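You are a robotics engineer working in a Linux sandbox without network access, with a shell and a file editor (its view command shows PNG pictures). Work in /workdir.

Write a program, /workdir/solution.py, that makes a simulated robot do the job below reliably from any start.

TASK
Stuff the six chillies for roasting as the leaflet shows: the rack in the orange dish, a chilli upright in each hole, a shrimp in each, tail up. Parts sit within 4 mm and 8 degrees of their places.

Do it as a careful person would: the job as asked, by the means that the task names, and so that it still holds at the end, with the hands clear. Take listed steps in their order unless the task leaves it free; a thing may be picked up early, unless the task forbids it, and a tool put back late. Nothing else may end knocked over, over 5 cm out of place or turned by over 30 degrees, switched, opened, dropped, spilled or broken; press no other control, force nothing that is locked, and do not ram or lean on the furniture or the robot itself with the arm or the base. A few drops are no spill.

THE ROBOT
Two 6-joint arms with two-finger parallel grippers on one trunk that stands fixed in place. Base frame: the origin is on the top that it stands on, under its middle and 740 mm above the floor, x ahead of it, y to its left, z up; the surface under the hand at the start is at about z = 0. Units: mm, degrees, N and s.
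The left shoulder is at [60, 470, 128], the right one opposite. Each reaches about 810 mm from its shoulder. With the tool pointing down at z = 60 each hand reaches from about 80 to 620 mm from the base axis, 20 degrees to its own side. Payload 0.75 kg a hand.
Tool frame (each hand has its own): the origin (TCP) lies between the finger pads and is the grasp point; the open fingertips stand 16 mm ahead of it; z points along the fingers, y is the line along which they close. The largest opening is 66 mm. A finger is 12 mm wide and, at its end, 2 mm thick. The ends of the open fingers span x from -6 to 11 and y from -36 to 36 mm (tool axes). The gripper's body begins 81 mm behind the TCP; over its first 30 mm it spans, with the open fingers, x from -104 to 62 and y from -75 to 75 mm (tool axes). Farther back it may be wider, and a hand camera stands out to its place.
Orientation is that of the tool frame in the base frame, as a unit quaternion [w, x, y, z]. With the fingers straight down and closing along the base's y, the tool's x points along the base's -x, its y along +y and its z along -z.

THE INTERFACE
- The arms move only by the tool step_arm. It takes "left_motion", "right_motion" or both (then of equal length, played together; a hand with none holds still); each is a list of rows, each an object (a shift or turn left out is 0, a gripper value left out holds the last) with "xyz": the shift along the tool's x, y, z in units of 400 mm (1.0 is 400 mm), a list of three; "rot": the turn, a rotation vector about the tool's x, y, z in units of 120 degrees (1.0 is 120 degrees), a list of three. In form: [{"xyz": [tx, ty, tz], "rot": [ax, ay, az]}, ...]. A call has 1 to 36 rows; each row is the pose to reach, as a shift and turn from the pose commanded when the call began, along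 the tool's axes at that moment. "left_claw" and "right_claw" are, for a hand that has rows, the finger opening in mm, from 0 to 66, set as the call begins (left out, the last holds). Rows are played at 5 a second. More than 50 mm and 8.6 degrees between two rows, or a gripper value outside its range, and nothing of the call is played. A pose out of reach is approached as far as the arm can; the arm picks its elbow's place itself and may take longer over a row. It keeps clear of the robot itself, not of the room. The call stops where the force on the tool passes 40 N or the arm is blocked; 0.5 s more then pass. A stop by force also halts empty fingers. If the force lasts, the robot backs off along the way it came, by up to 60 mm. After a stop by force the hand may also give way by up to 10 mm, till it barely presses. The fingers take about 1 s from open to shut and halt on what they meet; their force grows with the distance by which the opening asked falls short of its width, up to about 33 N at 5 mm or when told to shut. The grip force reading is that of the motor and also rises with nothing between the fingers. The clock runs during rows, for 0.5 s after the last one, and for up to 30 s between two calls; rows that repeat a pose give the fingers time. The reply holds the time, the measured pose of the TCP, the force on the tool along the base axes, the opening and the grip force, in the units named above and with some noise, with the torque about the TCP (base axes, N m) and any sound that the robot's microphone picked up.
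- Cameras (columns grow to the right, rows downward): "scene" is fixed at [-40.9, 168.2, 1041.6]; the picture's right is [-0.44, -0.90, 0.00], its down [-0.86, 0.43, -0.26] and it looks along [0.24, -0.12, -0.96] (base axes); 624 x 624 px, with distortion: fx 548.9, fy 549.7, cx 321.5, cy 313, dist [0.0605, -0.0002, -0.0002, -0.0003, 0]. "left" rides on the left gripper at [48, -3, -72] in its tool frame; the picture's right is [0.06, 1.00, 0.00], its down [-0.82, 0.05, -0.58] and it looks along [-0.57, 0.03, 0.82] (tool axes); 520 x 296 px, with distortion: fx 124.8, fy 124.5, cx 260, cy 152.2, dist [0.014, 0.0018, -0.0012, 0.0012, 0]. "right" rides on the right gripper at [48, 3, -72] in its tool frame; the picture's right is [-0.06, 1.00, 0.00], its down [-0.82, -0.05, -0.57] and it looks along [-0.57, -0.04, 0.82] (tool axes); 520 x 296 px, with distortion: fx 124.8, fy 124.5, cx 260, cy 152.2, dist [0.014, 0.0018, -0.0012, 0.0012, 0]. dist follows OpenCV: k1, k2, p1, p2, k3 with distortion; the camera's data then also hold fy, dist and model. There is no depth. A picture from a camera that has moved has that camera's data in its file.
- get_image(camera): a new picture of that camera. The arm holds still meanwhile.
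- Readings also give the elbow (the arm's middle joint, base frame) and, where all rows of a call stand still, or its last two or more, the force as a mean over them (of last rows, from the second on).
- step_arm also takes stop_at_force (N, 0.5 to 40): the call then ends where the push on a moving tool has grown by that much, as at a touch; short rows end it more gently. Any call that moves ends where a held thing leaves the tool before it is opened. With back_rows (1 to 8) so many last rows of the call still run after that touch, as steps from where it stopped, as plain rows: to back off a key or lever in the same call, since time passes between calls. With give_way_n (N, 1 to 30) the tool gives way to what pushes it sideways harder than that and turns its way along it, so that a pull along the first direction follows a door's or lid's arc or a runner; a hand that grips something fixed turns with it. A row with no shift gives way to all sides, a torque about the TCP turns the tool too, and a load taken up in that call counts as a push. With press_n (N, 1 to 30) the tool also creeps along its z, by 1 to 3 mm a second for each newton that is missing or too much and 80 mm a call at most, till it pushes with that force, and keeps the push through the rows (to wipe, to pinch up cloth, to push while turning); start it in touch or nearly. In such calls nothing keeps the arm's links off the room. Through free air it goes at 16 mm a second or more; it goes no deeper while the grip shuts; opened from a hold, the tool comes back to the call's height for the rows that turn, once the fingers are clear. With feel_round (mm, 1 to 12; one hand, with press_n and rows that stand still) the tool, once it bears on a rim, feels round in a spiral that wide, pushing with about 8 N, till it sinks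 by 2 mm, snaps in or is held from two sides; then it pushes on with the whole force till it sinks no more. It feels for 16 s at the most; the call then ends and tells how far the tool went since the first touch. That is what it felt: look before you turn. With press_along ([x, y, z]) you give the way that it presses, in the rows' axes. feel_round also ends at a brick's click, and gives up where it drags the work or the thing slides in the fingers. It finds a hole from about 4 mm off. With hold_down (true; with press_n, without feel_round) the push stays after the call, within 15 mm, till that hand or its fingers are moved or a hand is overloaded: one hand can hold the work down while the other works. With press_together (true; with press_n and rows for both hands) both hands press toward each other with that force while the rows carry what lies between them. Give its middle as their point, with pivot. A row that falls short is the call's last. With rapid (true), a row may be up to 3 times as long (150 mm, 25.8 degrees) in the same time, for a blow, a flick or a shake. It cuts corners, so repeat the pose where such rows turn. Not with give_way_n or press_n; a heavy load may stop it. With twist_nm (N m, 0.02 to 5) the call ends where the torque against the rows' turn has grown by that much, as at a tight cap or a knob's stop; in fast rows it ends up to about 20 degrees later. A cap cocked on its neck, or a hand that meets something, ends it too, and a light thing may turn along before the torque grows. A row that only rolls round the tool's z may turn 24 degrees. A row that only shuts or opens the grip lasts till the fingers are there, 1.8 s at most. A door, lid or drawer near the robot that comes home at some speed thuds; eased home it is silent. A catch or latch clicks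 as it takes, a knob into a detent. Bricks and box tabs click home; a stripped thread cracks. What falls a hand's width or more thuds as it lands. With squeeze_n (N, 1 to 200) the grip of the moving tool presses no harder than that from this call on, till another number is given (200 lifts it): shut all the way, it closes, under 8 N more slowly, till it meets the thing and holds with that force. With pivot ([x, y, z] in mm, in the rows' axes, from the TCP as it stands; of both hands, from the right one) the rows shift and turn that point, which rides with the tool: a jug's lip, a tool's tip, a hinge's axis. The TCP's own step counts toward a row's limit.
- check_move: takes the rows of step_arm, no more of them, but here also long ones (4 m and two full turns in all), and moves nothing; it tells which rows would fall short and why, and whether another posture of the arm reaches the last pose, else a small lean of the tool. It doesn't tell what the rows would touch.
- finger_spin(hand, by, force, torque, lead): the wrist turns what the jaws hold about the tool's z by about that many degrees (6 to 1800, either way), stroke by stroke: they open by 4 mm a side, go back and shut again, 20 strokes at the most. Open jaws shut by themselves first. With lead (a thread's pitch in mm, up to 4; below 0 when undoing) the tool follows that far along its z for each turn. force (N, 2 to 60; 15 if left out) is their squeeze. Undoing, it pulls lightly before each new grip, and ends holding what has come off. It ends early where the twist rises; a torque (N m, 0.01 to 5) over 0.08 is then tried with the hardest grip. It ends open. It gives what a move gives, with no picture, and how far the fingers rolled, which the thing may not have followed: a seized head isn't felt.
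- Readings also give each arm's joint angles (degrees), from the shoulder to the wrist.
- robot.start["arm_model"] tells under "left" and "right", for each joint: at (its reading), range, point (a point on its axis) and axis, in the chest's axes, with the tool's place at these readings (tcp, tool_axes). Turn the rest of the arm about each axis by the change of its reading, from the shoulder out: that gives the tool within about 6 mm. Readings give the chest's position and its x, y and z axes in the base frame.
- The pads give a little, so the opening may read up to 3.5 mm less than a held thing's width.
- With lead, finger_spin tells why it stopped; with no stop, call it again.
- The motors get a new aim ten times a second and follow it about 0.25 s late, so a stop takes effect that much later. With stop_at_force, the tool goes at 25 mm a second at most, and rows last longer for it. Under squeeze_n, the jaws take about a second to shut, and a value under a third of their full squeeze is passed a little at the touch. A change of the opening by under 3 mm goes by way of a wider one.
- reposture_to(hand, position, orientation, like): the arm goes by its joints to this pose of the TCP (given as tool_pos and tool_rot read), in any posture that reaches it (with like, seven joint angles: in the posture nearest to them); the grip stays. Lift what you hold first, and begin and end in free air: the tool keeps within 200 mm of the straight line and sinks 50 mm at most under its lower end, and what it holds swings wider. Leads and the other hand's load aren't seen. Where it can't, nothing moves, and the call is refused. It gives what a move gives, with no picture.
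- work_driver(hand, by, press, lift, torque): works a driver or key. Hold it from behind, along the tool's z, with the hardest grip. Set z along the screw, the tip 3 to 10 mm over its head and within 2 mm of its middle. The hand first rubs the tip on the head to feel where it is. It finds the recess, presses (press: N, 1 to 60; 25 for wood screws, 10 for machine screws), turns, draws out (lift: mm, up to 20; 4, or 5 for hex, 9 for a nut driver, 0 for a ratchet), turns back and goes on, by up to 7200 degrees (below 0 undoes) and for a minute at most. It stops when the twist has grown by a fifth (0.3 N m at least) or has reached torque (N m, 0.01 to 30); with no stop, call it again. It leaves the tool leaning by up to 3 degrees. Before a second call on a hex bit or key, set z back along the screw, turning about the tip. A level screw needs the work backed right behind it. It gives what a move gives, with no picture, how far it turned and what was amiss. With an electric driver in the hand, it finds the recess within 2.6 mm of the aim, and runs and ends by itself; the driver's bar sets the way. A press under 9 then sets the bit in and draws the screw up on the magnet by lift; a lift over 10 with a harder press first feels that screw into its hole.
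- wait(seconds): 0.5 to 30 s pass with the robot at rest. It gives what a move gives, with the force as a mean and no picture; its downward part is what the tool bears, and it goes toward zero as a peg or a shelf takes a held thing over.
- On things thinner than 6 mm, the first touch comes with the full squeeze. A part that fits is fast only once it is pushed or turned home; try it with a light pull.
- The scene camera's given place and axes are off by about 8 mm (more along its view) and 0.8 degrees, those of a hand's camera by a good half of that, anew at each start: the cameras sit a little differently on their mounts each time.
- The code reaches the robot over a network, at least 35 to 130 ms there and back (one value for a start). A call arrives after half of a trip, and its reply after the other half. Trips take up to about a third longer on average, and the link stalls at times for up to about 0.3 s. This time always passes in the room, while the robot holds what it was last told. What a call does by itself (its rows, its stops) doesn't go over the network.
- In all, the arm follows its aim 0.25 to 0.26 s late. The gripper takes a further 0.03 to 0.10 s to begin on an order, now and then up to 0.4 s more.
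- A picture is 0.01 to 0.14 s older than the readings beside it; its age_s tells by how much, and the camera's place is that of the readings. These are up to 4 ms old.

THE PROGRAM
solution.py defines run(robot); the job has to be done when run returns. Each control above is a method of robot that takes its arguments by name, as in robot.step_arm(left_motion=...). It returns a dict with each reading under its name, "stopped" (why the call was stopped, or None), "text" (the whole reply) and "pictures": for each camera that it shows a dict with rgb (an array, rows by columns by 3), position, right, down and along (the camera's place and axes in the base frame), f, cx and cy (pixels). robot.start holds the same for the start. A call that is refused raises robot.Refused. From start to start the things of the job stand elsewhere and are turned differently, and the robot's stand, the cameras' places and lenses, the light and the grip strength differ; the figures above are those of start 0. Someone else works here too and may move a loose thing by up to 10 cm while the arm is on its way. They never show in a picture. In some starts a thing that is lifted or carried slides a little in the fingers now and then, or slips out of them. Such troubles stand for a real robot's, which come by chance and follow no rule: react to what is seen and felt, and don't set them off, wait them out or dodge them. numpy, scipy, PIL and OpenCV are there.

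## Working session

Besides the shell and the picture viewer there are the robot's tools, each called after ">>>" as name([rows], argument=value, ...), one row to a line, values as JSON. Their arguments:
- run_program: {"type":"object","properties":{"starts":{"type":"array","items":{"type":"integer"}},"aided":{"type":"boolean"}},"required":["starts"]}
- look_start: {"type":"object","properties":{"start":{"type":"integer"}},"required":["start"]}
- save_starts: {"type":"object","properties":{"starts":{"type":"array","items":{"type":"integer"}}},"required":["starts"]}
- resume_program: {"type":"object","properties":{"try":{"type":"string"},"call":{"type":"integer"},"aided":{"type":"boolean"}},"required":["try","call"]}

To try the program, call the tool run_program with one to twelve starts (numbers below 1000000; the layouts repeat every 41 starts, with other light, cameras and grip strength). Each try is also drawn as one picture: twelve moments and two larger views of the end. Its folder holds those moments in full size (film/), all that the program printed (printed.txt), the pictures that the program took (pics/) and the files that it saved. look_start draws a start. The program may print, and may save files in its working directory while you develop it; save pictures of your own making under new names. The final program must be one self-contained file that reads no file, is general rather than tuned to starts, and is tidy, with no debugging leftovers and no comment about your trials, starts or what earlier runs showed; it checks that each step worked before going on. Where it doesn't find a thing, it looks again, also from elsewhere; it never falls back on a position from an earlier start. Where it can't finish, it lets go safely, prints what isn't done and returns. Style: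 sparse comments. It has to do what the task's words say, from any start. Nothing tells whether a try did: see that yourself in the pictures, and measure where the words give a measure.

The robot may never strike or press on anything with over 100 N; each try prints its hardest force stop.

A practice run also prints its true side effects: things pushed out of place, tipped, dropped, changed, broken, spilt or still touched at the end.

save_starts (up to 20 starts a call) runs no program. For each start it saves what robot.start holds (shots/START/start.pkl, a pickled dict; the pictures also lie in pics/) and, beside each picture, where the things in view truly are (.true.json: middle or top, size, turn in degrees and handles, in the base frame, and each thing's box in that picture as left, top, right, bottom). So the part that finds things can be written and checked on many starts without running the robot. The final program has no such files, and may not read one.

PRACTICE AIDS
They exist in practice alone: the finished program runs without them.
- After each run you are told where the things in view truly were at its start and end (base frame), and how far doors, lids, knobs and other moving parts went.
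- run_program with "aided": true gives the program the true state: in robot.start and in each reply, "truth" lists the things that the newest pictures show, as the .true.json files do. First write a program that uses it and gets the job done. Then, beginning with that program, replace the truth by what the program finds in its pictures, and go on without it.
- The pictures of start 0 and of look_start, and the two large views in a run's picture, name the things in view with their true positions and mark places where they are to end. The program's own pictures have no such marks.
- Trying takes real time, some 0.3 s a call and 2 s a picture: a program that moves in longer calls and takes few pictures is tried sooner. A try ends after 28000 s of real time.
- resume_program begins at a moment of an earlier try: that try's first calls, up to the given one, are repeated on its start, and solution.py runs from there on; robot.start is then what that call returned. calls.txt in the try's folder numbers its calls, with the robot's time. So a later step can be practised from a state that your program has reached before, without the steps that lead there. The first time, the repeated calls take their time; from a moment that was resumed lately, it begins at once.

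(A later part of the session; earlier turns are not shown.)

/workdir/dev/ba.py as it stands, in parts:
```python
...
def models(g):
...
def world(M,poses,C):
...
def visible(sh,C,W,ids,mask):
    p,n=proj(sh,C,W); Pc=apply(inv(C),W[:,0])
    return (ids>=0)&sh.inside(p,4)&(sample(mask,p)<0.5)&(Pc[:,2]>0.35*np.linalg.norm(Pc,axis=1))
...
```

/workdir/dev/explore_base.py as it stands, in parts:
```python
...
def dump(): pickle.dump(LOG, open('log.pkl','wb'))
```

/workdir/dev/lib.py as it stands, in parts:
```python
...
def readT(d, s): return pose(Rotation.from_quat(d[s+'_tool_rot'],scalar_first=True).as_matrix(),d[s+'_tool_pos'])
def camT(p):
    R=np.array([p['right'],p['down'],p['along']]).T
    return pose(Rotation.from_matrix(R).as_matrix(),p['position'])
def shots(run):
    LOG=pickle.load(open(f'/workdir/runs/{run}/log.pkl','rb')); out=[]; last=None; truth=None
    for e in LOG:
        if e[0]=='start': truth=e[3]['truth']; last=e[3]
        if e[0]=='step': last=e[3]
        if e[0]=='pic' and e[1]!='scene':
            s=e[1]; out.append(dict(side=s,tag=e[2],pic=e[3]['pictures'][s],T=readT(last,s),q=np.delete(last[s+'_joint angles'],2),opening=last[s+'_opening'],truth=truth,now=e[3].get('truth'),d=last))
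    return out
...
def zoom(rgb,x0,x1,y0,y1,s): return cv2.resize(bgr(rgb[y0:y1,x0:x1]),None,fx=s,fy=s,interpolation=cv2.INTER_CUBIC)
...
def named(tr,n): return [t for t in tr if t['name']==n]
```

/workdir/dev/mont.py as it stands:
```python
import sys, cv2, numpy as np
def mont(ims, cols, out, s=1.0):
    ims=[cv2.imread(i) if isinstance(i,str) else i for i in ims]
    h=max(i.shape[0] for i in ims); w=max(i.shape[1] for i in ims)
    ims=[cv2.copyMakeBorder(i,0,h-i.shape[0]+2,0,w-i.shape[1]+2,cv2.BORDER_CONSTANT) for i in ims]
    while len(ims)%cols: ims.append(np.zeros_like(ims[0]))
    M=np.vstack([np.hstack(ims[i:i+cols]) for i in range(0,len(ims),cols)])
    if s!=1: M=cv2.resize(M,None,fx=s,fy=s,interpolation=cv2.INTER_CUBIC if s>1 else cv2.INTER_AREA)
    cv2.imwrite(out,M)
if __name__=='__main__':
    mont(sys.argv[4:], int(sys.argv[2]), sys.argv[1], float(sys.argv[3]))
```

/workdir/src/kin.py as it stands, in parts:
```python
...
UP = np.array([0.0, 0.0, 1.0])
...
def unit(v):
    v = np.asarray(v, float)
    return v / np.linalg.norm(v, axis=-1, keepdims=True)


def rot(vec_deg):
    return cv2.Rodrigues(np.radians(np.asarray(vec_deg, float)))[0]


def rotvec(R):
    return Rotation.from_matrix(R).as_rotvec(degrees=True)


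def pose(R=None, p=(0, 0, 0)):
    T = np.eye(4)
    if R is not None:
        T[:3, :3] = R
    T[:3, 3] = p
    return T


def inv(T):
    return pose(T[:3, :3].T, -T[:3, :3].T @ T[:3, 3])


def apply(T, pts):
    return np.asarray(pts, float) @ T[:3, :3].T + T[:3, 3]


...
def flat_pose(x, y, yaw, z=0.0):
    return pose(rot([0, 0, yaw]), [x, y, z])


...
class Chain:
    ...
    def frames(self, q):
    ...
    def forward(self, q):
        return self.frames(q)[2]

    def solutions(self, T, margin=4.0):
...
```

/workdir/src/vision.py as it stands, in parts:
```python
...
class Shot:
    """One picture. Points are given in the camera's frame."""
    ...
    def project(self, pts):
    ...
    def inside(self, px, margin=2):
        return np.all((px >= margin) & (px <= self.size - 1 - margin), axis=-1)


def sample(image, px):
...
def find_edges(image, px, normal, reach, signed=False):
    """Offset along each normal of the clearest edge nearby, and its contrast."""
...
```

View /workdir/v/005_start3.png

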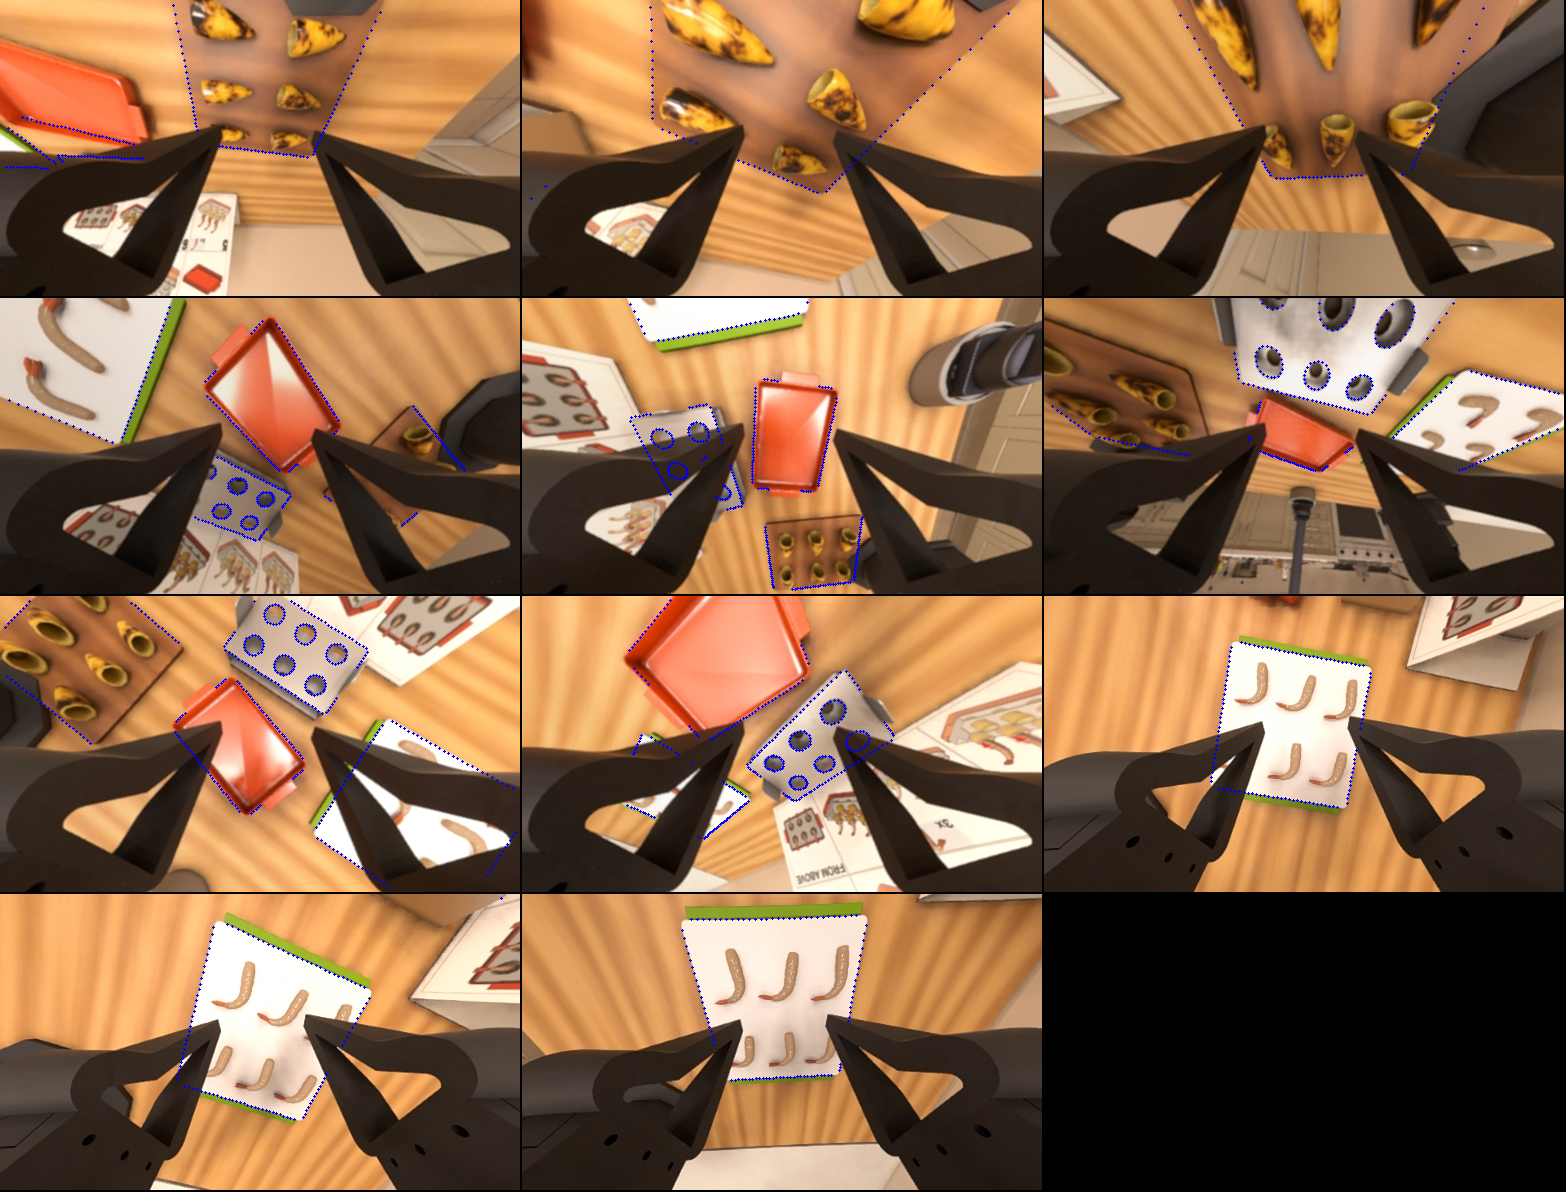

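```bash
cd /workdir; (python3 dev/ba.py 005_start0 > v/ba0.txt & python3 dev/ba.py 005_start9 > v/ba9.txt; wait); python3 dev/ba.py 005_start38 > v/ba38.txt; cut -c1-130 v/ba38.txt
```

```text
left [ 10.4 -19.1 121.    0.   78.3  10.3] rot [-1.29 -0.49 -1.07] t [ 4.15 -2.65 -9.62] inl 186 227 sd [0.4  0.94 1.42]
left [ 11.2 -12.6 120.7  -4.6  71.1 -73.5] rot [-0.44  1.02 -0.33] t [ 0.05 -0.18 -9.85] inl 389 434 sd [0.07 0.75 0.36]
left [ 39.7 -14.6 134.2 -27.4  68.8 -70. ] rot [-0.22  0.9   0.07] t [-1.55  0.83 -9.11] inl 88 102 sd [0.35 1.78 0.61]
left [ 13.   -9.5 126.5  -4.5  68.7 -63.8] rot [-0.6   0.77 -0.43] t [ 0.67 -0.8  -9.69] inl 331 355 sd [0.07 0.72 0.24]
left [ -5.  -44.9 144.6  12.1  64.4 -26.2] rot [-1.07  0.01 -0.75] t [ 4.81  0.25 -8.32] inl 149 188 sd [0.46 1.22 1.99]
left [ 34.4 -14.7 128.2 -17.8  73.4  77.3] rot [-0.71 -0.68 -1.33] t [  3.35  -2.96 -10.45] inl 82 87 sd [0.46 1.35 0.59]
left [ -5.9 -19.6 133.   12.9  61.8  82.7] rot [ 0.13 -1.27 -1.72] t [ 5.59  1.68 -8.94] inl 61 63 sd [0.58 4.63 1.52]
left [ 34.1  -8.9 127.2 -21.1  63.8 110. ] rot [ 0.13 -0.51 -0.95] t [  2.85  -0.65 -10.08] inl 77 78 sd [0.3  4.26 1.01]
left [-33.8 -43.7 150.1  37.1  58.1 107.2] rot [ 1.27 -0.64 -1.86] t [ 2.58  5.44 -8.77] inl 195 220 sd [0.29 1.01 0.66]
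left [ 52.2 -10.9 129.2  34.9  47.8  87.9] rot [-1.28 -0.67 -1.71] t [  5.13  -1.91 -12.94] inl 127 178 sd [0.23 1.09 0.77]
left [ 76.1 -10.  125.3  -8.1  47.8  54.1] rot [-0.52 -0.41 -0.62] t [ 1.74 -1.65 -9.46] inl 227 255 sd [0.19 1.12 0.99]
left [ 64.4 -20.8 137.7  -0.9  36.4  18. ] rot [-0.87 -0.25 -0.55] t [ 2.29 -0.29 -5.99] inl 207 242 sd [0.2  1.1  1.36]
left [ 77.4 -28.6 135.4 -13.6  51.2  26. ] rot [-0.66 -0.95 -0.59] t [ 5.46 -0.26 -8.43] inl 193 245 sd [0.28 1.68 1.43]
left [ 44.1 -10.2 123.2  28.3  63.6 -74.1] rot [ 0.47  1.25 -1.25] t [-0.04  4.5  -9.32] inl 226 309 sd [0.12 0.74 0.66]
left [ 60.7 -30.2 148.9  26.6  26.5 -55.7] rot [-0.42  0.92  0.1 ] t [ 4.16 -2.23 -7.45] inl 305 355 sd [0.19 1.39 0.89]
left [  29.5   12.8   95.4   30.5   91.6 -132. ] rot [ 0.73  0.68 -0.86] t [ 3.14  0.95 -9.16] inl 194 263 sd [0.19 0.69 0.6 ]
left [  31.7   20.4   83.7   27.    94.4 -120.2] rot [ 0.54  0.81 -0.79] t [ 2.94  0.83 -8.65] inl 231 296 sd [0.15 0.58 0.36]
left [  67.8   15.9   85.   -16.3   75.7 -141. ] rot [ 0.26 -0.33 -0.43] t [ 6.06 -0.96 -7.78] inl 241 301 sd [0.2  0.83 0.44]
left [ 53.5   9.6  95.6   2.1  72.5 -33.5] rot [ 0.16  0.17 -0.85] t [ 2.22  3.17 -8.29] inl 257 319 sd [0.1  0.79 0.26]
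left [57.2 13.3 90.7  2.8 79.9 44.4] rot [-1.02  0.06 -1.16] t [-0.21 -2.09 -5.06] inl 238 275 sd [0.19 0.53 0.5 ]
left [ 41.8   3.7 113.   36.7  55.4  82.2] rot [-0.86  0.18 -1.78] t [  0.16  -1.92 -10.12] inl 152 219 sd [0.31 1.01 0.47]
left [56.9  9.2 93.3 -2.6 75.1  0.9] rot [ 0.77 -0.59 -1.52] t [ 4.23  7.08 -8.18] inl 209 288 sd [0.24 1.36 0.68]
left [47.3 10.9 93.   5.5 74.5 40.4] rot [-0.89 -0.78 -0.97] t [ 2.32 -2.04 -4.59] inl 230 277 sd [0.41 0.88 0.85]
right [ 57.8  -9.3 112.2  -0.7  77.6  57.7] rot [5.14 2.03 5.53] t [ -4.91   5.22 -17.3 ] inl 126 131 sd [0.28 0.84 0.52]
right [ 83.4 -46.8 154.6 -31.7  51.   53.2] rot [ 0.51 14.45 -1.85] t [ -4.84 -14.68   1.07] inl 98 241 sd [0.37 7.12 5.06]
right [ 52.8  -1.  114.   -6.   74.1 -52.8] rot [-6.26  3.34  7.68] t [-10.78  -4.9   -3.79] inl 118 181 sd [0.19 1.54 0.32]
right [53.2 18.5 95.5  5.1 96.8 12.5] rot [0.28 5.94 5.18] t [ -2.96  -0.36 -12.84] inl 94 95 sd [0.34 1.36 0.39]
right [ 52.5  12.8  94.1  -4.9  97.2 -32. ] rot [-5.59  4.2   4.05] t [ 1.83 -6.53 -8.14] inl 158 160 sd [0.12 0.98 0.28]
right [  22.6  -13.9  132.6   28.9   64.9 -109.5] rot [-6.45 -5.91  0.84] t [  1.66   1.93 -14.97] inl 139 157 sd [0.22 2.79 2.1 ]
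right [ 91.3 -13.6 131.5 -28.5  65.9 -56.4] rot [-5.36 -0.16  5.45] t [ 20.19  -6.19 -37.92] inl 105 130 sd [0.39 0.83 1.13]
right [ 56.8  -9.5 125.   -2.9  58.8  27.1] rot [ 0.61 -3.28  1.9 ] t [ 34.23  -0.44 -19.13] inl 53 103 sd [0.33 2.65 1.6 ]
right [ 47.6 -37.2 143.5   3.8  57.3  -9.4] rot [-2.9   1.06  7.57] t [  4.82  -0.29 -12.59] inl 244 311 sd [0.14 1.3  0.48]
right [ 61.3  -0.5 108.8  19.3  48.5 -34.5] rot [-4.51 -1.46  6.72] t [  1.04   8.62 -17.89] inl 214 264 sd [0.18 1.4  0.64]
right [ 57.1  15.3  90.4  25.1  59.6 -80.5] rot [-6.67 -3.92  3.67] t [ -0.67   5.38 -18.1 ] inl 253 296 sd [0.19 0.81 0.44]
right [ 66.    6.7 105.1  20.6  39.5 -49.5] rot [-4.49 -3.    6.28] t [ -3.47   7.98 -18.46] inl 259 295 sd [0.17 1.22 0.79]
right [  74.7   46.4   40.5   -0.8   87.7 -107.7] rot [-5.47 -0.63  0.58] t [-10.35   5.76 -21.42] inl 79 97 sd [0.5  1.02 1.08]
right [  49.2   40.6   57.    36.6   82.  -105.9] rot [-6.88 -3.11 -0.38] t [ -5.21  10.07 -25.31] inl 151 251 sd [0.16 0.76 0.51]
right [  49.2   52.7   31.8   28.8   97.5 -103.6] rot [-7.11 -3.62 -1.7 ] t [  1.82   5.51 -17.16] inl 208 287 sd [0.2  0.62 0.37]
right [ 53.8  11.3  95.1  26.   53.4 -75.6] rot [-6.32 -3.38  4.56] t [ -6.32   4.09 -17.96] inl 240 286 sd [0.22 1.15 1.06]
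right [68.9 44.2 36.7  6.5 93.3 -9.5] rot [-4.6  1.6  5.1] t [-2.51 -2.5  -4.19] inl 113 194 sd [0.22 1.74 0.83]
right [ 59.3  31.5  64.5  12.5  73.4 -40. ] rot [-6.1   1.29  5.86] t [ -5.53   3.   -16.1 ] inl 212 270 sd [0.14 1.03 0.64]
right [ 65.2  36.6  53.4  -4.3  81.1 -16.9] rot [-3.41  3.19  6.27] t [ -5.73   0.32 -15.53] inl 222 283 sd [0.16 0.95 0.48]
right [64.8 43.2 39.5  5.8 89.1  4.5] rot [-0.85  4.14  6.15] t [ -6.35   8.39 -18.07] inl 191 231 sd [0.15 1.3  0.95]
right [ 53.4  23.3  87.7  24.1  42.  -48.3] rot [-4.63 -3.22  6.08] t [ -5.25   7.86 -17.78] inl 217 277 sd [0.17 0.8  0.76]
right [  71.6   51.9   33.1  -12.6   72.7 -137.1] rot [-4.5  -7.22  0.76] t [ 13.69  -1.84 -12.84] inl 182 250 sd [0.15 0.53 0.27]
right [ 49.8  35.   60.   27.1  80.1 -77.9] rot [-7.76 -2.02  2.14] t [ -1.16   5.85 -18.79] inl 248 314 sd [0.17 0.96 0.47]
```

```bash
cd /workdir; cat > dev/errfit.py <<'EOF'
exec(open('/workdir/dev/ba.py').read().split("if __name__")[0])
def axes(chain,q):
    a=np.asarray(q,float)*chain.signs
    R1=rot([0,0,a[0]]); e,w,T=chain.frames(q); R3=R1@rot([0,a[1]+a[2]-90,0]); R4=R3@rot([a[3],0,0])
    A=np.array([UP,R1[:,1],R1[:,1],R3[:,0],R4[:,1],T[:3,2]]); P=np.array([chain.shoulder,chain.shoulder,e,w,w,w])
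    return A,P,e,w,T
def grav(chain,q):
    A,P,e,w,T=axes(chain,q)
    ms=[(0.8,(chain.shoulder+e)/2,1),(0.35,(e+w)/2,2),(0.5,e+(w-e)*0.85,3),(0.15,w+T[:3,2]*40,4),(0.6,apply(T,[-10,0,-105]),5)]
    return np.array([sum(np.cross(c-P[j],[0,0,-9.8*m])@A[j] for m,c,k in ms if k>=j)/1000 for j in range(6)])
def design(chain,q,C):
    A,P,e,w,T=axes(chain,q); R=C[:3,:3]
    J=np.vstack([(A@R).T,(np.cross(A,C[:3,3]-P)@R).T*np.pi/180])
    return J
if __name__=='__main__':
  for run in ['005_start0','005_start3','005_start9','005_start38']:
    S=pickle.load(open(f'dev/{run}.pkl','rb'))
    for side in('left','right'):
        ch=Chain(side); V=[s for s in S if s['side']==side and (abs(s['res'])<0.7).mean()>0.72 and (abs(s['res'])<0.7).sum()>80]
        for s in V:
            G=camT(s['pic']); D=inv(G)@s['C']; s['y']=np.r_[rotvec(D[:3,:3]),D[:3,3]]; s['J']=design(ch,s['q'],G); s['g']=grav(ch,s['q'])
        for name in ('off','sag','sag+lash'):
            def pred(x,s):
                dq=x[:6]+(x[12:18]*s['g'] if name!='off' else 0)+(x[18:24]*np.tanh(s['g']/0.05) if name=='sag+lash' else 0)
                return s['J']@dq+x[6:12]
            pr=np.r_[[3]*6,.5,.5,.5,4,4,6,[1]*6,[1]*6]
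            f=lambda x: np.r_[np.concatenate([(pred(x,s)-s['y'])/np.hypot(s['sd']*0.7,[.15,.15,.15,.7,.7,.7]) for s in V]),x/pr]
            r=least_squares(f,np.zeros(24),loss='soft_l1'); E=np.array([pred(r.x,s)-s['y'] for s in V])
            print(run,side,len(V),name,'mad',np.median(abs(E),0)*1.48,'off',r.x[:6],'mount',r.x[6:12],*(['sag',r.x[13:18]] if name!='off' else []),*(['lash',r.x[19:24]] if name=='sag+lash' else []))
EOF
python3 dev/errfit.py | cut -c1-290
```

```text
005_start0 left 15 off mad [0.45 0.37 0.21 1.73 1.43 1.22] off [-1.96  0.46 -0.31  3.52 -1.38 -3.26] mount [ 0.18  0.41  0.21 -2.86  4.1  -2.7 ]
005_start0 left 15 sag mad [0.3  0.38 0.23 1.76 1.73 0.69] off [-1.96 -0.    5.54  3.47 -1.26 -3.24] mount [ 0.24  0.41  0.21 -2.63  3.72 -2.29] sag [ 0.07 -1.54  0.32  0.33  0.11]
005_start0 left 15 sag+lash mad [0.37 0.22 0.2  1.73 1.62 0.72] off [-1.97  0.02  5.54  3.46 -1.23 -3.2 ] mount [ 0.22  0.41  0.21 -2.67  3.67 -2.23] sag [ 0.06 -1.63 -0.53  0.11  0.03] lash [0.   0.31 0.21 0.06 0.69]
005_start0 right 5 off mad [0.23 0.14 0.32 1.41 1.46 0.53] off [-0.98  0.63 -1.09  0.92  2.02 -1.68] mount [-0.05  0.23  0.08  1.86  2.02  7.68]
005_start0 right 5 sag mad [0.2  0.13 0.27 1.54 1.14 0.1 ] off [-0.97  0.94 -0.1   1.    1.99 -1.69] mount [-0.06  0.21  0.07  1.74  2.06  7.49] sag [-0.06 -0.27  0.52 -0.3   0.02]
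005_start0 right 5 sag+lash mad [0.13 0.16 0.3  1.63 1.11 0.13] off [-0.97  0.84 -0.24  1.07  2.01 -1.71] mount [-0.07  0.2   0.07  1.74  2.04  7.57] sag [-0.05 -0.23  0.32 -0.26  0.01] lash [ 0.09 -0.03  0.12 -0.02  0.23]
005_start3 left 13 off mad [0.15 0.24 0.2  0.89 2.01 1.23] off [-0.29  0.1  -0.3  -0.15 -0.35  1.77] mount [ 0.27 -0.12  0.04 -5.04  1.25  4.59]
005_start3 left 13 sag mad [0.15 0.31 0.14 0.9  1.93 0.73] off [-0.28 -0.67  1.   -0.15 -0.25  1.79] mount [ 0.3  -0.14  0.02 -5.    1.25  5.12] sag [ 0.1  -0.34  0.01  0.8   0.24]
005_start3 left 13 sag+lash mad [0.2  0.21 0.16 0.67 1.87 0.83] off [-0.26 -0.65  0.86 -0.16 -0.26  1.81] mount [ 0.3  -0.15  0.02 -4.98  1.23  5.2 ] sag [ 0.1  -0.33  0.5   0.59  0.04] lash [-0.07  0.09 -0.08  0.03  1.27]
005_start3 right 8 off mad [0.16 0.08 0.07 0.7  1.91 0.9 ] off [ 1.02 -0.53  0.56 -1.62 -1.24  3.18] mount [-0.14  0.19  0.24 -1.37  3.99 -1.11]
005_start3 right 8 sag mad [0.07 0.14 0.11 0.51 1.2  0.38] off [ 1.08 -1.41  0.82 -1.67 -1.16  3.31] mount [-0.09  0.2   0.24 -1.01  4.21 -0.43] sag [ 0.14 -0.07  0.31  0.09 -0.  ]
005_start3 right 8 sag+lash mad [0.09 0.14 0.07 0.39 1.27 0.45] off [ 1.09 -1.34  0.81 -1.66 -1.1   3.36] mount [-0.03  0.21  0.25 -0.98  4.1  -0.36] sag [ 0.15 -0.1  -0.15 -0.21 -0.01] lash [-0.14  0.09  0.18  0.11 -0.12]
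005_start9 left 8 off mad [0.27 0.3  0.21 1.51 1.08 0.65] off [ 1.61 -1.02  0.91 -2.91 -0.23  1.  ] mount [-0.26 -0.11 -0.02 -1.31 -2.36 -7.92]
005_start9 left 8 sag mad [0.33 0.28 0.22 1.41 1.12 0.93] off [ 1.66 -0.59  1.46 -2.92 -0.35  1.07] mount [-0.18 -0.08 -0.   -0.94 -2.78 -8.58] sag [-0.07 -0.18  0.28  0.03  0.01]
005_start9 left 8 sag+lash mad [0.32 0.34 0.25 1.28 1.15 0.96] off [ 1.65 -0.5   1.13 -2.91 -0.41  1.06] mount [-0.21 -0.08 -0.01 -1.02 -2.68 -8.58] sag [-0.08 -0.11  0.32  0.27  0.01] lash [-0.05  0.12 -0.05 -0.14  0.2 ]
005_start9 right 14 off mad [0.39 0.24 0.21 3.65 4.26 2.85] off [ 1.63  0.77 -1.15 -4.39  0.62 -5.61] mount [ 0.09 -0.11 -0.19  1.35  5.7  -2.41]
005_start9 right 14 sag mad [0.48 0.43 0.16 2.63 4.17 2.17] off [ 1.62  1.01  4.15 -4.46  0.78 -5.56] mount [ 0.15 -0.11 -0.18  1.03  5.72 -2.76] sag [-0.02 -1.43 -0.4   2.26  0.04]
005_start9 right 14 sag+lash mad [0.38 0.53 0.15 2.46 3.85 2.37] off [ 1.63  0.83  3.98 -4.48  0.86 -5.54] mount [ 0.13 -0.11 -0.18  0.96  5.71 -2.71] sag [-0.   -1.47  0.16  0.57  0.01] lash [ 0.09  0.28 -0.19  0.32  0.23]
005_start38 left 19 off mad [0.4  0.47 0.29 2.49 2.23 2.16] off [-0.15 -0.24  0.65  0.16 -1.24 -0.86] mount [ -0.05  -0.35  -0.33   3.28   1.13 -10.14]
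005_start38 left 19 sag mad [0.5  0.32 0.23 2.24 2.42 1.08] off [-0.06 -0.87 -0.35  0.16 -1.21 -0.78] mount [  0.1   -0.37  -0.34   2.83   1.25 -10.17] sag [ 0.12  0.28 -0.84  0.06 -0.07]
005_start38 left 19 sag+lash mad [0.47 0.34 0.18 2.2  2.36 1.23] off [-0.06 -0.8  -0.12  0.15 -1.21 -0.76] mount [  0.12  -0.36  -0.33   2.85   1.24 -10.12] sag [ 0.13  0.23  0.01 -0.04 -0.02] lash [-0.09 -0.01 -0.23  0.05 -0.41]
005_start38 right 17 off mad [0.28 0.44 0.28 1.8  2.9  1.83] off [-2.45 -1.54  1.51  7.07 -1.2  -0.43] mount [ -0.66  -0.09  -0.07  -1.32   2.56 -10.19]
005_start38 right 17 sag mad [0.16 0.38 0.33 2.01 1.42 0.84] off [-2.58 -2.77  5.12  7.06 -1.07 -0.55] mount [-0.51 -0.14 -0.11 -0.92  1.94 -8.79] sag [ 0.15 -0.95 -0.61  1.92  0.01]
005_start38 right 17 sag+lash mad [0.17 0.42 0.27 2.1  1.43 0.93] off [-2.58 -2.54  5.05  7.06 -1.11 -0.54] mount [-0.51 -0.14 -0.11 -0.97  1.99 -8.88] sag [ 0.15 -1.01 -0.42  1.17  0.01] lash [-0.22  0.3  -0.06  0.19  0.16]
```

```bash
cd /workdir; cat > dev/fingerfit.py <<'EOF'
exec(open('/workdir/dev/lib.py').read())
def delta(x): return pose(rot(x[:3]),x[3:6])
cams=[]
for i in range(40):
    d=pickle.load(open(f'shots/{i}/start.pkl','rb'))
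    for s in('left','right'): cams.append(dict(side=s,name=f'{i}{s}',pics=[(Shot(d['pictures'][s]),66.0)],M=inv(readT(d,s))@camT(d['pictures'][s])))
for r in(0,3,9,38):
    for s in shots(f'005_start{r}'):
        if s['tag'].startswith('claw'): cams[r*2+(s['side']=='right')]['pics'].append((Shot(s['pic']),s['opening']))
MOUNT={}
for s in('left','right'):
    Ms=[c['M'] for c in cams if c['side']==s]
    MOUNT[s]=pose(Rotation.from_matrix([M[:3,:3] for M in Ms]).mean().as_matrix(),np.mean([M[:3,3] for M in Ms],0)); print(s,MOUNT[s][:3,3],rotvec(MOUNT[s][:3,:3]))
def lines(g,o):
    xa,xb,y0,xc,yc,xd,yd,ya=g; out=[]
    for s in(1,-1):
        P=lambda x,y,z: np.array([x,s*(o/2+y),z])
        A,B,C,A2,D=P(xa,y0,16),P(xb,y0,16),P(xc,yc,-44),P(xa,ya,16),P(xd,yd,-24)
        for a,b,u in((A,B,np.linspace(.25,.75,4)),(B,C,np.linspace(.06,.95,22)),(D,A2,np.linspace(.1,.92,16))):
            out.append(np.stack([a+(b-a)*u[:,None],np.tile(unit(b-a)*s,(len(u),1))],1))
    return np.vstack(out)
def proj(sh,C,W):
    Ci=inv(C); p=sh.project(apply(Ci,W[:,0])); t=unit(sh.project(apply(Ci,W[:,0]+0.5*W[:,1]))-p+1e-9)
    return p,t[:,::-1]*[1,-1]
g=np.array([6,-6,0,-12,0,12,22,2.])
sh=cams[7]['pics'][0][0]; C=MOUNT['right']@delta(np.r_[0,0,0,-1,4,-.5])
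man=[(66,0,(306.7,121)),(66,0,(304.3,132.3)),(66,1,(304.3,132.3)),(66,1,(360,248)),(66,2,(390,135.7)),(66,2,(308,121)),(22,1,(308,253)),(22,2,(350.7,143.7)),(22,0,(277.3,122))]
def f(g):
    r=[]
    for o,k,p in man:
        P,n=proj(sh,C,lines(g,o)[[2,15,34][k]][None]); r.append((P[0]-p)@n[0])
    return np.r_[r,(g-[6,-6,0,-12,0,12,22,2.])*.05]
g=least_squares(f,g).x; print(g,f(g)[:9])
def bright(sh): return np.sqrt(np.minimum(sh.soft.max(axis=2),140))
for c in cams:
    sh,o=c['pics'][0]; W=lines(g,o); B=cv2.GaussianBlur(bright(sh),(0,0),1.5); rng=np.random.default_rng(0)
    def score(x):
        p,n=proj(sh,MOUNT[c['side']]@delta(np.r_[0,0,0,x]),W); return (sample(B,p-2*n)-sample(B,p+2*n)).sum()
    mu=np.zeros(3); cov=np.diag([25,25,49.])
    for it in range(6):
        X=rng.multivariate_normal(mu,cov,150); E=X[np.argsort([-score(x) for x in X])[:12]]; mu=E.mean(0); cov=np.cov(E.T)*1.3+np.eye(3)*.02
    c['x']=np.r_[0,0,0,mu]
from scipy.sparse import lil_matrix
for reach in(5,3,2,2,2):
    obs=[]
    for k,c in enumerate(cams):
        for sh,o in c['pics']:
            W=lines(g,o); p,n=proj(sh,MOUNT[c['side']]@delta(c['x']),W); off,con=find_edges(sh.soft.mean(axis=2),p,-n,reach,True)
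            ok=(con>14)&sh.inside(p,4)
            if o<10: ok&=(np.arange(len(p))%42>=26)
            obs.append((k,sh,o,p-off[:,None]*n,n,ok))
    def f(x):
        g=x[:8]; X=x[8:].reshape(-1,6); r=[]
        for k,sh,o,t,n,ok in obs: r.append((((sh.project(apply(inv(MOUNT[cams[k]['side']]@delta(X[k])),lines(g,o)[:,0]))-t)*n).sum(1))[ok]/0.3)
        return np.r_[np.concatenate(r),(X/[.3,.3,.3,3,3,6]).ravel(),(g-[6,-6,0,-12,0,12,22,2.])*.05]
    x0=np.r_[g,np.concatenate([c['x'] for c in cams])]; n=len(f(x0)); Sp=lil_matrix((n,len(x0))); i=0; Sp[:,:8]=1
    for k,sh,o,t,nn,ok in obs: Sp[i:i+ok.sum(),8+6*k:14+6*k]=1; i+=ok.sum()
    for j in range(len(x0)-8): Sp[i+j,8+j]=1
    r=least_squares(f,x0,jac_sparsity=Sp,loss='soft_l1',max_nfev=12,x_scale='jac'); g=r.x[:8]
    for c,x in zip(cams,r.x[8:].reshape(-1,6)): c['x']=x
    print(reach,g,'mad px',np.median(abs(r.fun[:i]))*.3*1.48,i)
X=r.x[8:].reshape(-1,6); print(X.mean(0),X.std(0),abs(X).max(0))
for r_ in(0,3,9,38): print(r_,X[2*r_],X[2*r_+1])
ims=[]
for k in(6,7,18,77):
    for sh,o in cams[k]['pics'][1::2]:
        im=zoom(sh.rgb.astype(np.uint8),130,390,100,296,2)
        for p in proj(sh,MOUNT[cams[k]['side']]@delta(cams[k]['x']),lines(g,o))[0]: cv2.circle(im,tuple(((p-[130,100]+.5)*2-.5).round().astype(int)),1,(255,255,0),-1)
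        ims.append(im)
mont(ims[:6],3,'v/a.png'); pickle.dump((g,{c['name']:c['x'] for c in cams},MOUNT),open('dev/finger.pkl','wb'))
EOF
time python3 dev/fingerfit.py
```

```text
left [ 47.38  -2.91 -70.77] [-28.08 -26.41  83.61]
right [ 47.38   2.89 -71.71] [-26.85 -28.52  90.22]
[  7.31  -2.2    1.45 -18.77   6.09  16.17  18.34   3.37] [-0.15  0.39 -0.01  0.03  0.04 -0.01 -0.03 -0.03 -0.21]
5 [  7.78  -2.35   1.52 -19.91   5.34  16.49  17.97   2.74] mad px 0.17839186907552948 8934
3 [  9.45  -0.72  -0.02 -22.42   5.9   17.42  17.67   0.09] mad px 0.1051395258580872 8916
2 [  9.49  -0.68  -0.03 -22.81   6.12  17.42  17.77   0.07] mad px 0.10227536798961073 8905
2 [  9.5   -0.68  -0.03 -22.79   6.11  17.42  17.78   0.07] mad px 0.10138074498536087 8904
2 [  9.49  -0.68  -0.03 -22.79   6.11  17.43  17.76   0.08] mad px 0.10103087025573074 8904
[-0.02  0.09  0.04 -0.17  0.13 -1.07] [0.21 0.33 0.29 2.75 2.57 5.73] [ 0.59  0.89  0.76  6.89  6.77 14.54]
0 [ 0.07  0.08  0.76 -1.99  1.1  -0.34] [-0.04 -0.02  0.23  2.3   1.37  7.1 ]
3 [ 0.07  0.27 -0.17 -5.41 -0.93  5.63] [-0.23  0.16  0.08 -1.41  2.95 -0.46]
9 [ 0.05 -0.36  0.12 -0.64 -3.   -9.72] [ 0.01 -0.12 -0.11 -0.73  3.36 -0.59]
38 [  0.11  -0.14  -0.34   3.06   0.08 -10.76] [-0.04 -0.21 -0.18 -2.07  1.97 -7.67]
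real	0m43.140s
user	0m42.458s
sys	0m0.708s
```

View /workdir/v/a.png

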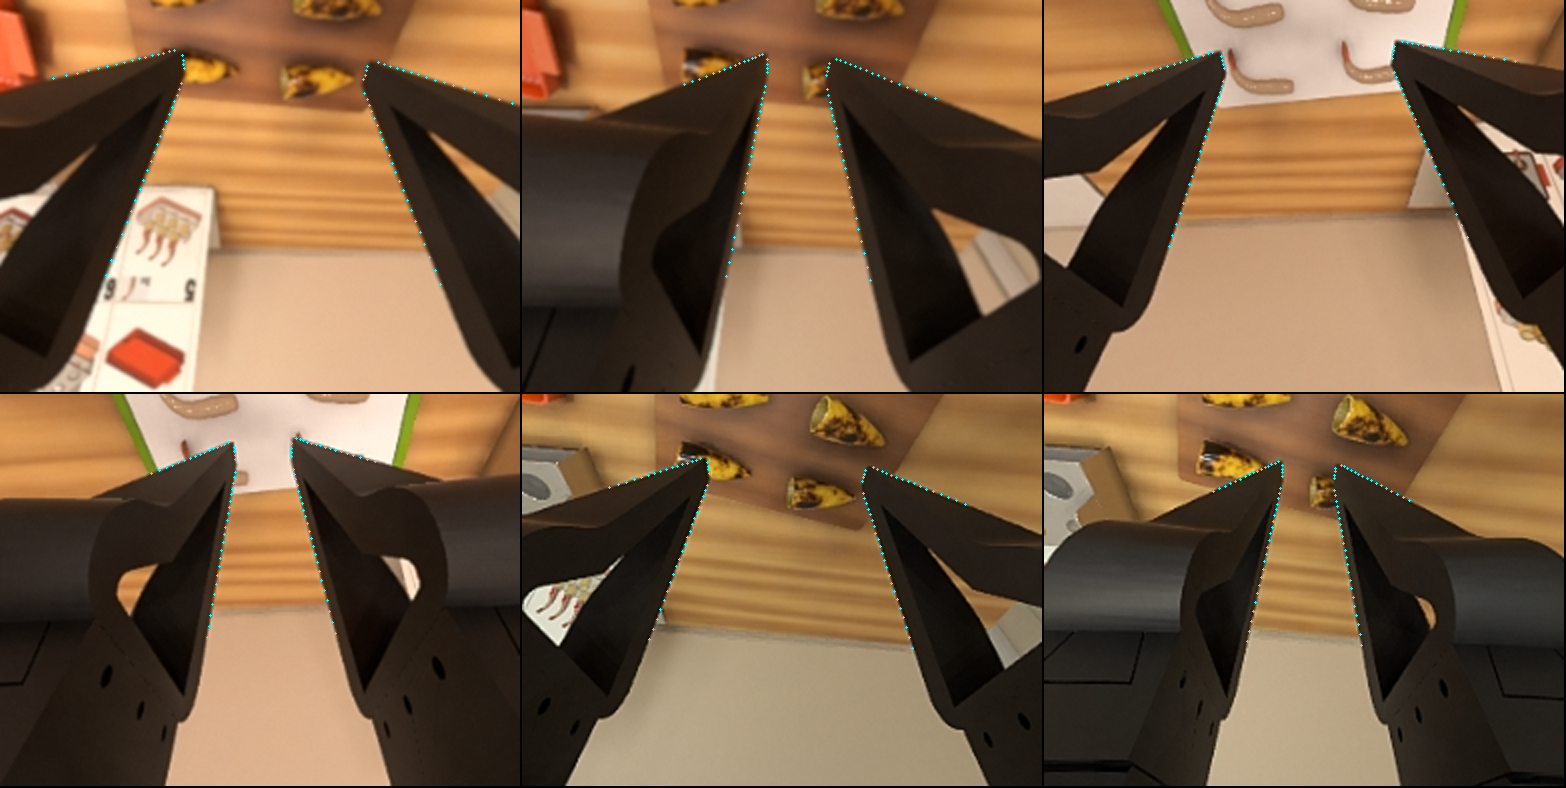

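```bash
cd /workdir; cat > dev/ba2.py <<'EOF'
exec(open('/workdir/dev/errfit.py').read().split("if __name__=='__main__':\n  for")[0])
gf,FX,MOUNT=pickle.load(open('/workdir/dev/finger.pkl','rb'))
RUNS=sys.argv[1:] or ['005_start0','005_start3','005_start9','005_start38']
NAMES=list(models(G0))
def fingerpoly(sh,M,o):
    m=np.zeros(sh.rgb.shape[:2],np.float32)
    for s in(1,-1):
        P=lambda x,y,z:[x,s*(o/2+y),z]
        pts=np.array([P(-0.7,0,16),P(9.5,0,16),P(19.5,22,-34)]); p=sh.project(apply(inv(M),pts)); c=sh.project(apply(inv(M),[P(-22.8,6.1,-44)]))[0]
        far=p[2]+[s*400,0]; low=p[0]+(c-p[0])*3
        cv2.fillPoly(m,[np.array([p[0],p[1],p[2],far,[far[0],400],low]).round().astype(np.int32)],1)
    m[255:]=1
    return cv2.dilate(m,np.ones((7,7)))
NG=13+5+3+6
state=dict(g=np.r_[G0,np.zeros(14)]); views=[]
idx={}; n=NG
for run in RUNS:
    S=[s for s in shots(run) if s['tag'] in('view','claw66')]; old=pickle.load(open(f'dev/{run}.pkl','rb')); r=int(run.split('start')[1])
    for k,nm in enumerate(NAMES):
        t=named(S[0]['truth'],nm)[0]; idx[run,nm]=n; state[run,nm]=np.array([*t['centre'][:2],t['yaw']]); n+=3
    for side in('left','right'):
        ch=Chain(side); V=[s for s in old if s['side']==side and (abs(s['res'])<0.7).mean()>0.72 and (abs(s['res'])<0.7).sum()>80]
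        for s in V:
            G=camT(s['pic']); D=inv(G)@s['C']; s['y']=np.r_[rotvec(D[:3,:3]),D[:3,3]]; s['J']=design(ch,s['q'],G)
        fx=FX[f'{r}{side}']
        f=lambda x: np.r_[np.concatenate([(s['J']@x+fx-s['y'])/np.hypot(s['sd']*0.7,[.15,.15,.15,.7,.7,.7]) for s in V]),x/3]
        idx[run,side]=n; state[run,side]=np.r_[least_squares(f,np.zeros(6),loss='soft_l1').x,fx]; n+=12
        for s in S:
            if s['side']==side:
                s['sh']=Shot(s['pic']); s['mask']=fingerpoly(s['sh'],MOUNT[side]@delta(fx),66); s['run']=run; s['ch']=ch; s['fx']=fx
                T=s['sh'].given@inv(MOUNT[side]); s['q']=min(ch.solutions(T,-3),key=lambda q:abs(q-s['q']).sum()) if ch.solutions(T,-3) else s['q']
                s['grav']=grav(ch,s['q']); s['e']=np.zeros(6); views.append(s)
    state[run,'prior']={nm:state[run,nm].copy() for nm in NAMES}
def campose(s):
    x=state[s['run'],s['side']]; g=state['g']; dq=x[:6]+np.r_[0,g[13:18]]*s['grav']+s['e']
    return s['ch'].forward(s['q']+dq*s['ch'].signs)@MOUNT[s['side']]@delta(x[6:])
ESD=np.array([.25,.25,.25,.5,.5,.5])
for it,reach in enumerate((6,4,3,3,2,2,2,2)):
    N=n+6*len(views); H=np.zeros((N,N)); b=np.zeros(N); g=state['g']; M=models(g[:13]); dM=[models(g[:13]+0.1*e) for e in np.eye(13)]; allr=[]
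    for v,s in enumerate(views):
        run=s['run']; sh=s['sh']; C=campose(s); poses={nm:flat_pose(*state[run,nm]) for nm in NAMES}
        W,ids=world(M,poses,C); ok=visible(sh,C,W,ids,s['mask']); Pc=apply(inv(C),W[:,0]); ok&=np.linalg.norm(Pc,axis=1)<480
        p,nn=proj(sh,C,W); off,c=find_edges(sh.soft,p,nn,reach); ok&=c>0.08
        r=-off[ok]; Pc=Pc[ok]; a=np.c_[nn[ok]*sh.focal/Pc[:,2:],-(nn[ok]*sh.focal*Pc[:,:2]).sum(1)/Pc[:,2]**2]; aw=a@C[:3,:3].T
        Jc=np.c_[np.cross(a,Pc)*np.pi/180,-a]; Jq=Jc@design(s['ch'],s['q'],C)
        cols=list(range(18))+list(range(idx[run,s['side']],idx[run,s['side']]+12))+list(range(n+6*v,n+6*v+6))
        J=[np.array([((world(m,poses,C)[0][ok,0]-W[ok,0])*aw).sum(1)/0.1 for m in dM]).T,(Jq*s['grav'])[:,1:],Jq,Jc,Jq]
        for k,nm in enumerate(NAMES):
            J.append((ids[ok]==k)[:,None]*np.c_[aw[:,:2],(np.cross(UP,W[ok,0]-poses[nm][:3,3])*aw).sum(1)*np.pi/180]); cols+=list(range(idx[run,nm],idx[run,nm]+3))
        J=np.hstack(J); w=1/(1+(r/(reach/5))**2)/0.6**2
        H[np.ix_(cols,cols)]+=J.T@(J*w[:,None]); b[cols]-=J.T@(w*r); allr.append(r); s['r']=r; s['ids']=ids[ok]; s['C']=C
        k=np.arange(n+6*v,n+6*v+6); H[k,k]+=1/ESD**2; b[k]-=s['e']/ESD**2
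    def prior(k,val,sd): H[k,k]+=1/sd**2; b[k]-=val/sd**2
    for j in range(13): prior(j,g[j]-G0[j],0.3 if j in(8,9,10,11,12) else 3)
    for j in range(13,NG): prior(j,g[j],2)
    for run in RUNS:
        for nm in NAMES:
            for j in range(3): prior(idx[run,nm]+j,state[run,nm][j]-state[run,'prior'][nm][j],0.3)
        for side in('left','right'):
            x=state[run,side]; k=idx[run,side]; fx=FX[f"{int(run.split('start')[1])}{side}"]
            for j in range(6): prior(k+j,x[j],4)
            for j in range(3): prior(k+6+j,x[6+j]-fx[j],0.3)
            for j in range(3):
                r=x[9+j]-fx[3+j]-g[18+j]; kk=[k+9+j,18+j]; Jv=np.array([1,-1]); H[np.ix_(kk,kk)]+=np.outer(Jv,Jv)/0.5**2; b[kk]-=Jv*r/0.25
    d=np.linalg.solve(H,b); state['g']=g+d[:NG]
    for key,k in idx.items(): state[key]=state[key]+d[k:k+len(state[key])]
    for v,s in enumerate(views): s['e']=s['e']+d[n+6*v:n+6*v+6]
    print(reach,'mad',round(np.median(abs(np.concatenate(allr)))*1.48,3),'geo',state['g'][:13],'sag',state['g'][13:18],'foff',state['g'][18:21])
E=np.array([s['e'] for s in views]); print('view residual joints sd',E.std(0))
D=np.array([design(s['ch'],s['q'],s['C'])@s['e'] for s in views]); print('as camera twist',D.std(0),abs(D).max(0))
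for run in RUNS:
    for side in('left','right'): print(run,side,state[run,side],state[run,side][6:]-FX[f"{int(run.split('start')[1])}{side}"])
    print('   ',[state[run,nm]-state[run,'prior'][nm] for nm in NAMES])
for k,nm in enumerate(NAMES):
    r=np.concatenate([s['r'][s['ids']==k] for s in views]); print(nm,len(r),np.median(r),np.median(abs(r))*1.48)
pickle.dump((state,[{k:s[k] for k in('run','side','q','e','C','grav','pic','r','truth')} for s in views]),open('dev/ba2.pkl','wb'))
EOF
time python3 dev/ba2.py
```

```text
6 mad 1.449 geo [ 92.77  58.16  42.36  56.78  57.57  15.08  96.8   65.2   25.89 125.13 120.18 125.04 119.9 ] sag [ 0.05 -0.12  0.12  0.14  0.06] foff [ 0.4   0.32 -0.25]
4 mad 0.375 geo [ 92.96  58.16  42.23  56.97  57.95  15.28  96.32  64.74  25.96 125.09 120.25 125.01 119.94] sag [ 0.05 -0.03 -0.08 -0.07  0.24] foff [ 0.52  0.52 -0.37]
3 mad 0.255 geo [ 92.99  58.15  42.22  56.99  58.04  15.33  96.09  64.47  26.11 125.05 120.25 125.05 119.98] sag [ 0.06 -0.04 -0.16 -0.13  0.31] foff [ 0.51  0.6  -0.47]
3 mad 0.232 geo [ 93.    58.14  42.21  56.99  58.06  15.35  95.98  64.29  26.18 125.02 120.23 125.05 119.99] sag [ 0.06 -0.06 -0.19 -0.13  0.32] foff [ 0.53  0.67 -0.51]
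2 mad 0.223 geo [ 93.    58.13  42.14  57.    58.07  15.35  95.88  64.14  26.29 124.99 120.2  125.05 119.99] sag [ 0.06 -0.08 -0.2  -0.14  0.29] foff [ 0.5   0.76 -0.61]
2 mad 0.213 geo [ 92.99  58.13  42.12  57.    58.07  15.35  95.83  64.03  26.35 124.98 120.18 125.06 120.02] sag [ 0.06 -0.1  -0.21 -0.14  0.27] foff [ 0.49  0.81 -0.62]
2 mad 0.207 geo [ 92.99  58.12  42.11  56.99  58.06  15.36  95.77  63.94  26.4  124.97 120.16 125.07 120.04] sag [ 0.06 -0.12 -0.23 -0.13  0.24] foff [ 0.49  0.86 -0.63]
2 mad 0.203 geo [ 92.98  58.12  42.11  56.99  58.06  15.35  95.75  63.9   26.43 124.97 120.15 125.08 120.05] sag [ 0.06 -0.12 -0.23 -0.13  0.23] foff [ 0.5   0.89 -0.63]
view residual joints sd [0.14 0.17 0.18 0.21 0.22 0.21]
as camera twist [0.18 0.18 0.21 0.78 0.94 1.02] [0.57 0.55 0.95 2.91 3.16 3.29]
005_start0 left [-2.15 -0.26  0.57  3.95 -1.6  -4.08 -0.03 -0.1   0.63 -1.32  1.86 -1.07] [-0.1  -0.18 -0.13  0.67  0.76 -0.74]
005_start0 right [-0.59  0.44 -0.54  0.63  1.89 -1.32 -0.08  0.03  0.32  2.58  2.36  6.81] [-0.04  0.05  0.09  0.27  0.98 -0.29]
    [array([-0.35, -0.18,  0.17]), array([ 0.54,  0.9 , -0.07]), array([-0.71, -0.18, -0.36]), array([1.  , 0.37, 0.02])]
005_start3 left [-0.36 -0.58  0.57  0.13 -0.79  2.29 -0.07  0.11 -0.27 -4.97 -0.08  5.1 ] [-0.14 -0.16 -0.1   0.44  0.85 -0.52]
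005_start3 right [ 1.11 -0.93  1.13 -1.7  -1.26  3.88 -0.17  0.22  0.13 -0.89  4.16 -1.02] [ 0.06  0.06  0.05  0.52  1.21 -0.56]
    [array([ 0.24,  0.13, -0.45]), array([-0.15, -0.39, -0.11]), array([ 0.11,  0.06, -0.46]), array([ 0.5 ,  0.07, -0.12])]
005_start9 left [  0.98  -0.73   1.13  -2.33  -0.61   0.32   0.08  -0.38   0.13  -0.19  -2.19 -10.35] [ 0.03 -0.02  0.01  0.45  0.8  -0.63]
005_start9 right [ 1.71  0.57 -0.7  -4.64  0.39 -5.41 -0.05  0.11 -0.38 -0.01  4.56 -1.23] [-0.06  0.23 -0.27  0.72  1.2  -0.64]
    [array([-0.89, -0.26,  0.13]), array([-0.12, -0.6 ,  0.12]), array([ 0.22, -0.37,  0.14]), array([ 0.06, -0.24, -0.54])]
005_start38 left [ -0.26  -0.63   1.41   0.27  -1.54  -0.73   0.02  -0.27  -0.35   3.26   1.01 -10.83] [-0.09 -0.13 -0.01  0.2   0.93 -0.06]
005_start38 right [-2.27 -2.15  2.18  7.   -1.27  0.02 -0.55 -0.   -0.46 -1.33  2.38 -9.35] [-0.51  0.21 -0.28  0.74  0.41 -1.68]
    [array([ 0.31,  0.75, -0.3 ]), array([0.53, 0.43, 0.14]), array([-0.25,  0.19,  0.03]), array([ 0.54,  0.02, -0.24])]
chilli rack 9925 -0.0318683423101902 0.2685387361049652
roasting dish 3938 -0.01251177117228508 0.20089339822530747
shrimp board 4795 0.0029474636539816856 0.11735717624425888
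chilli board 3272 -0.0025476233568042517 0.21294053971767427
real	0m7.743s
user	0m6.865s
sys	0m1.033s
```

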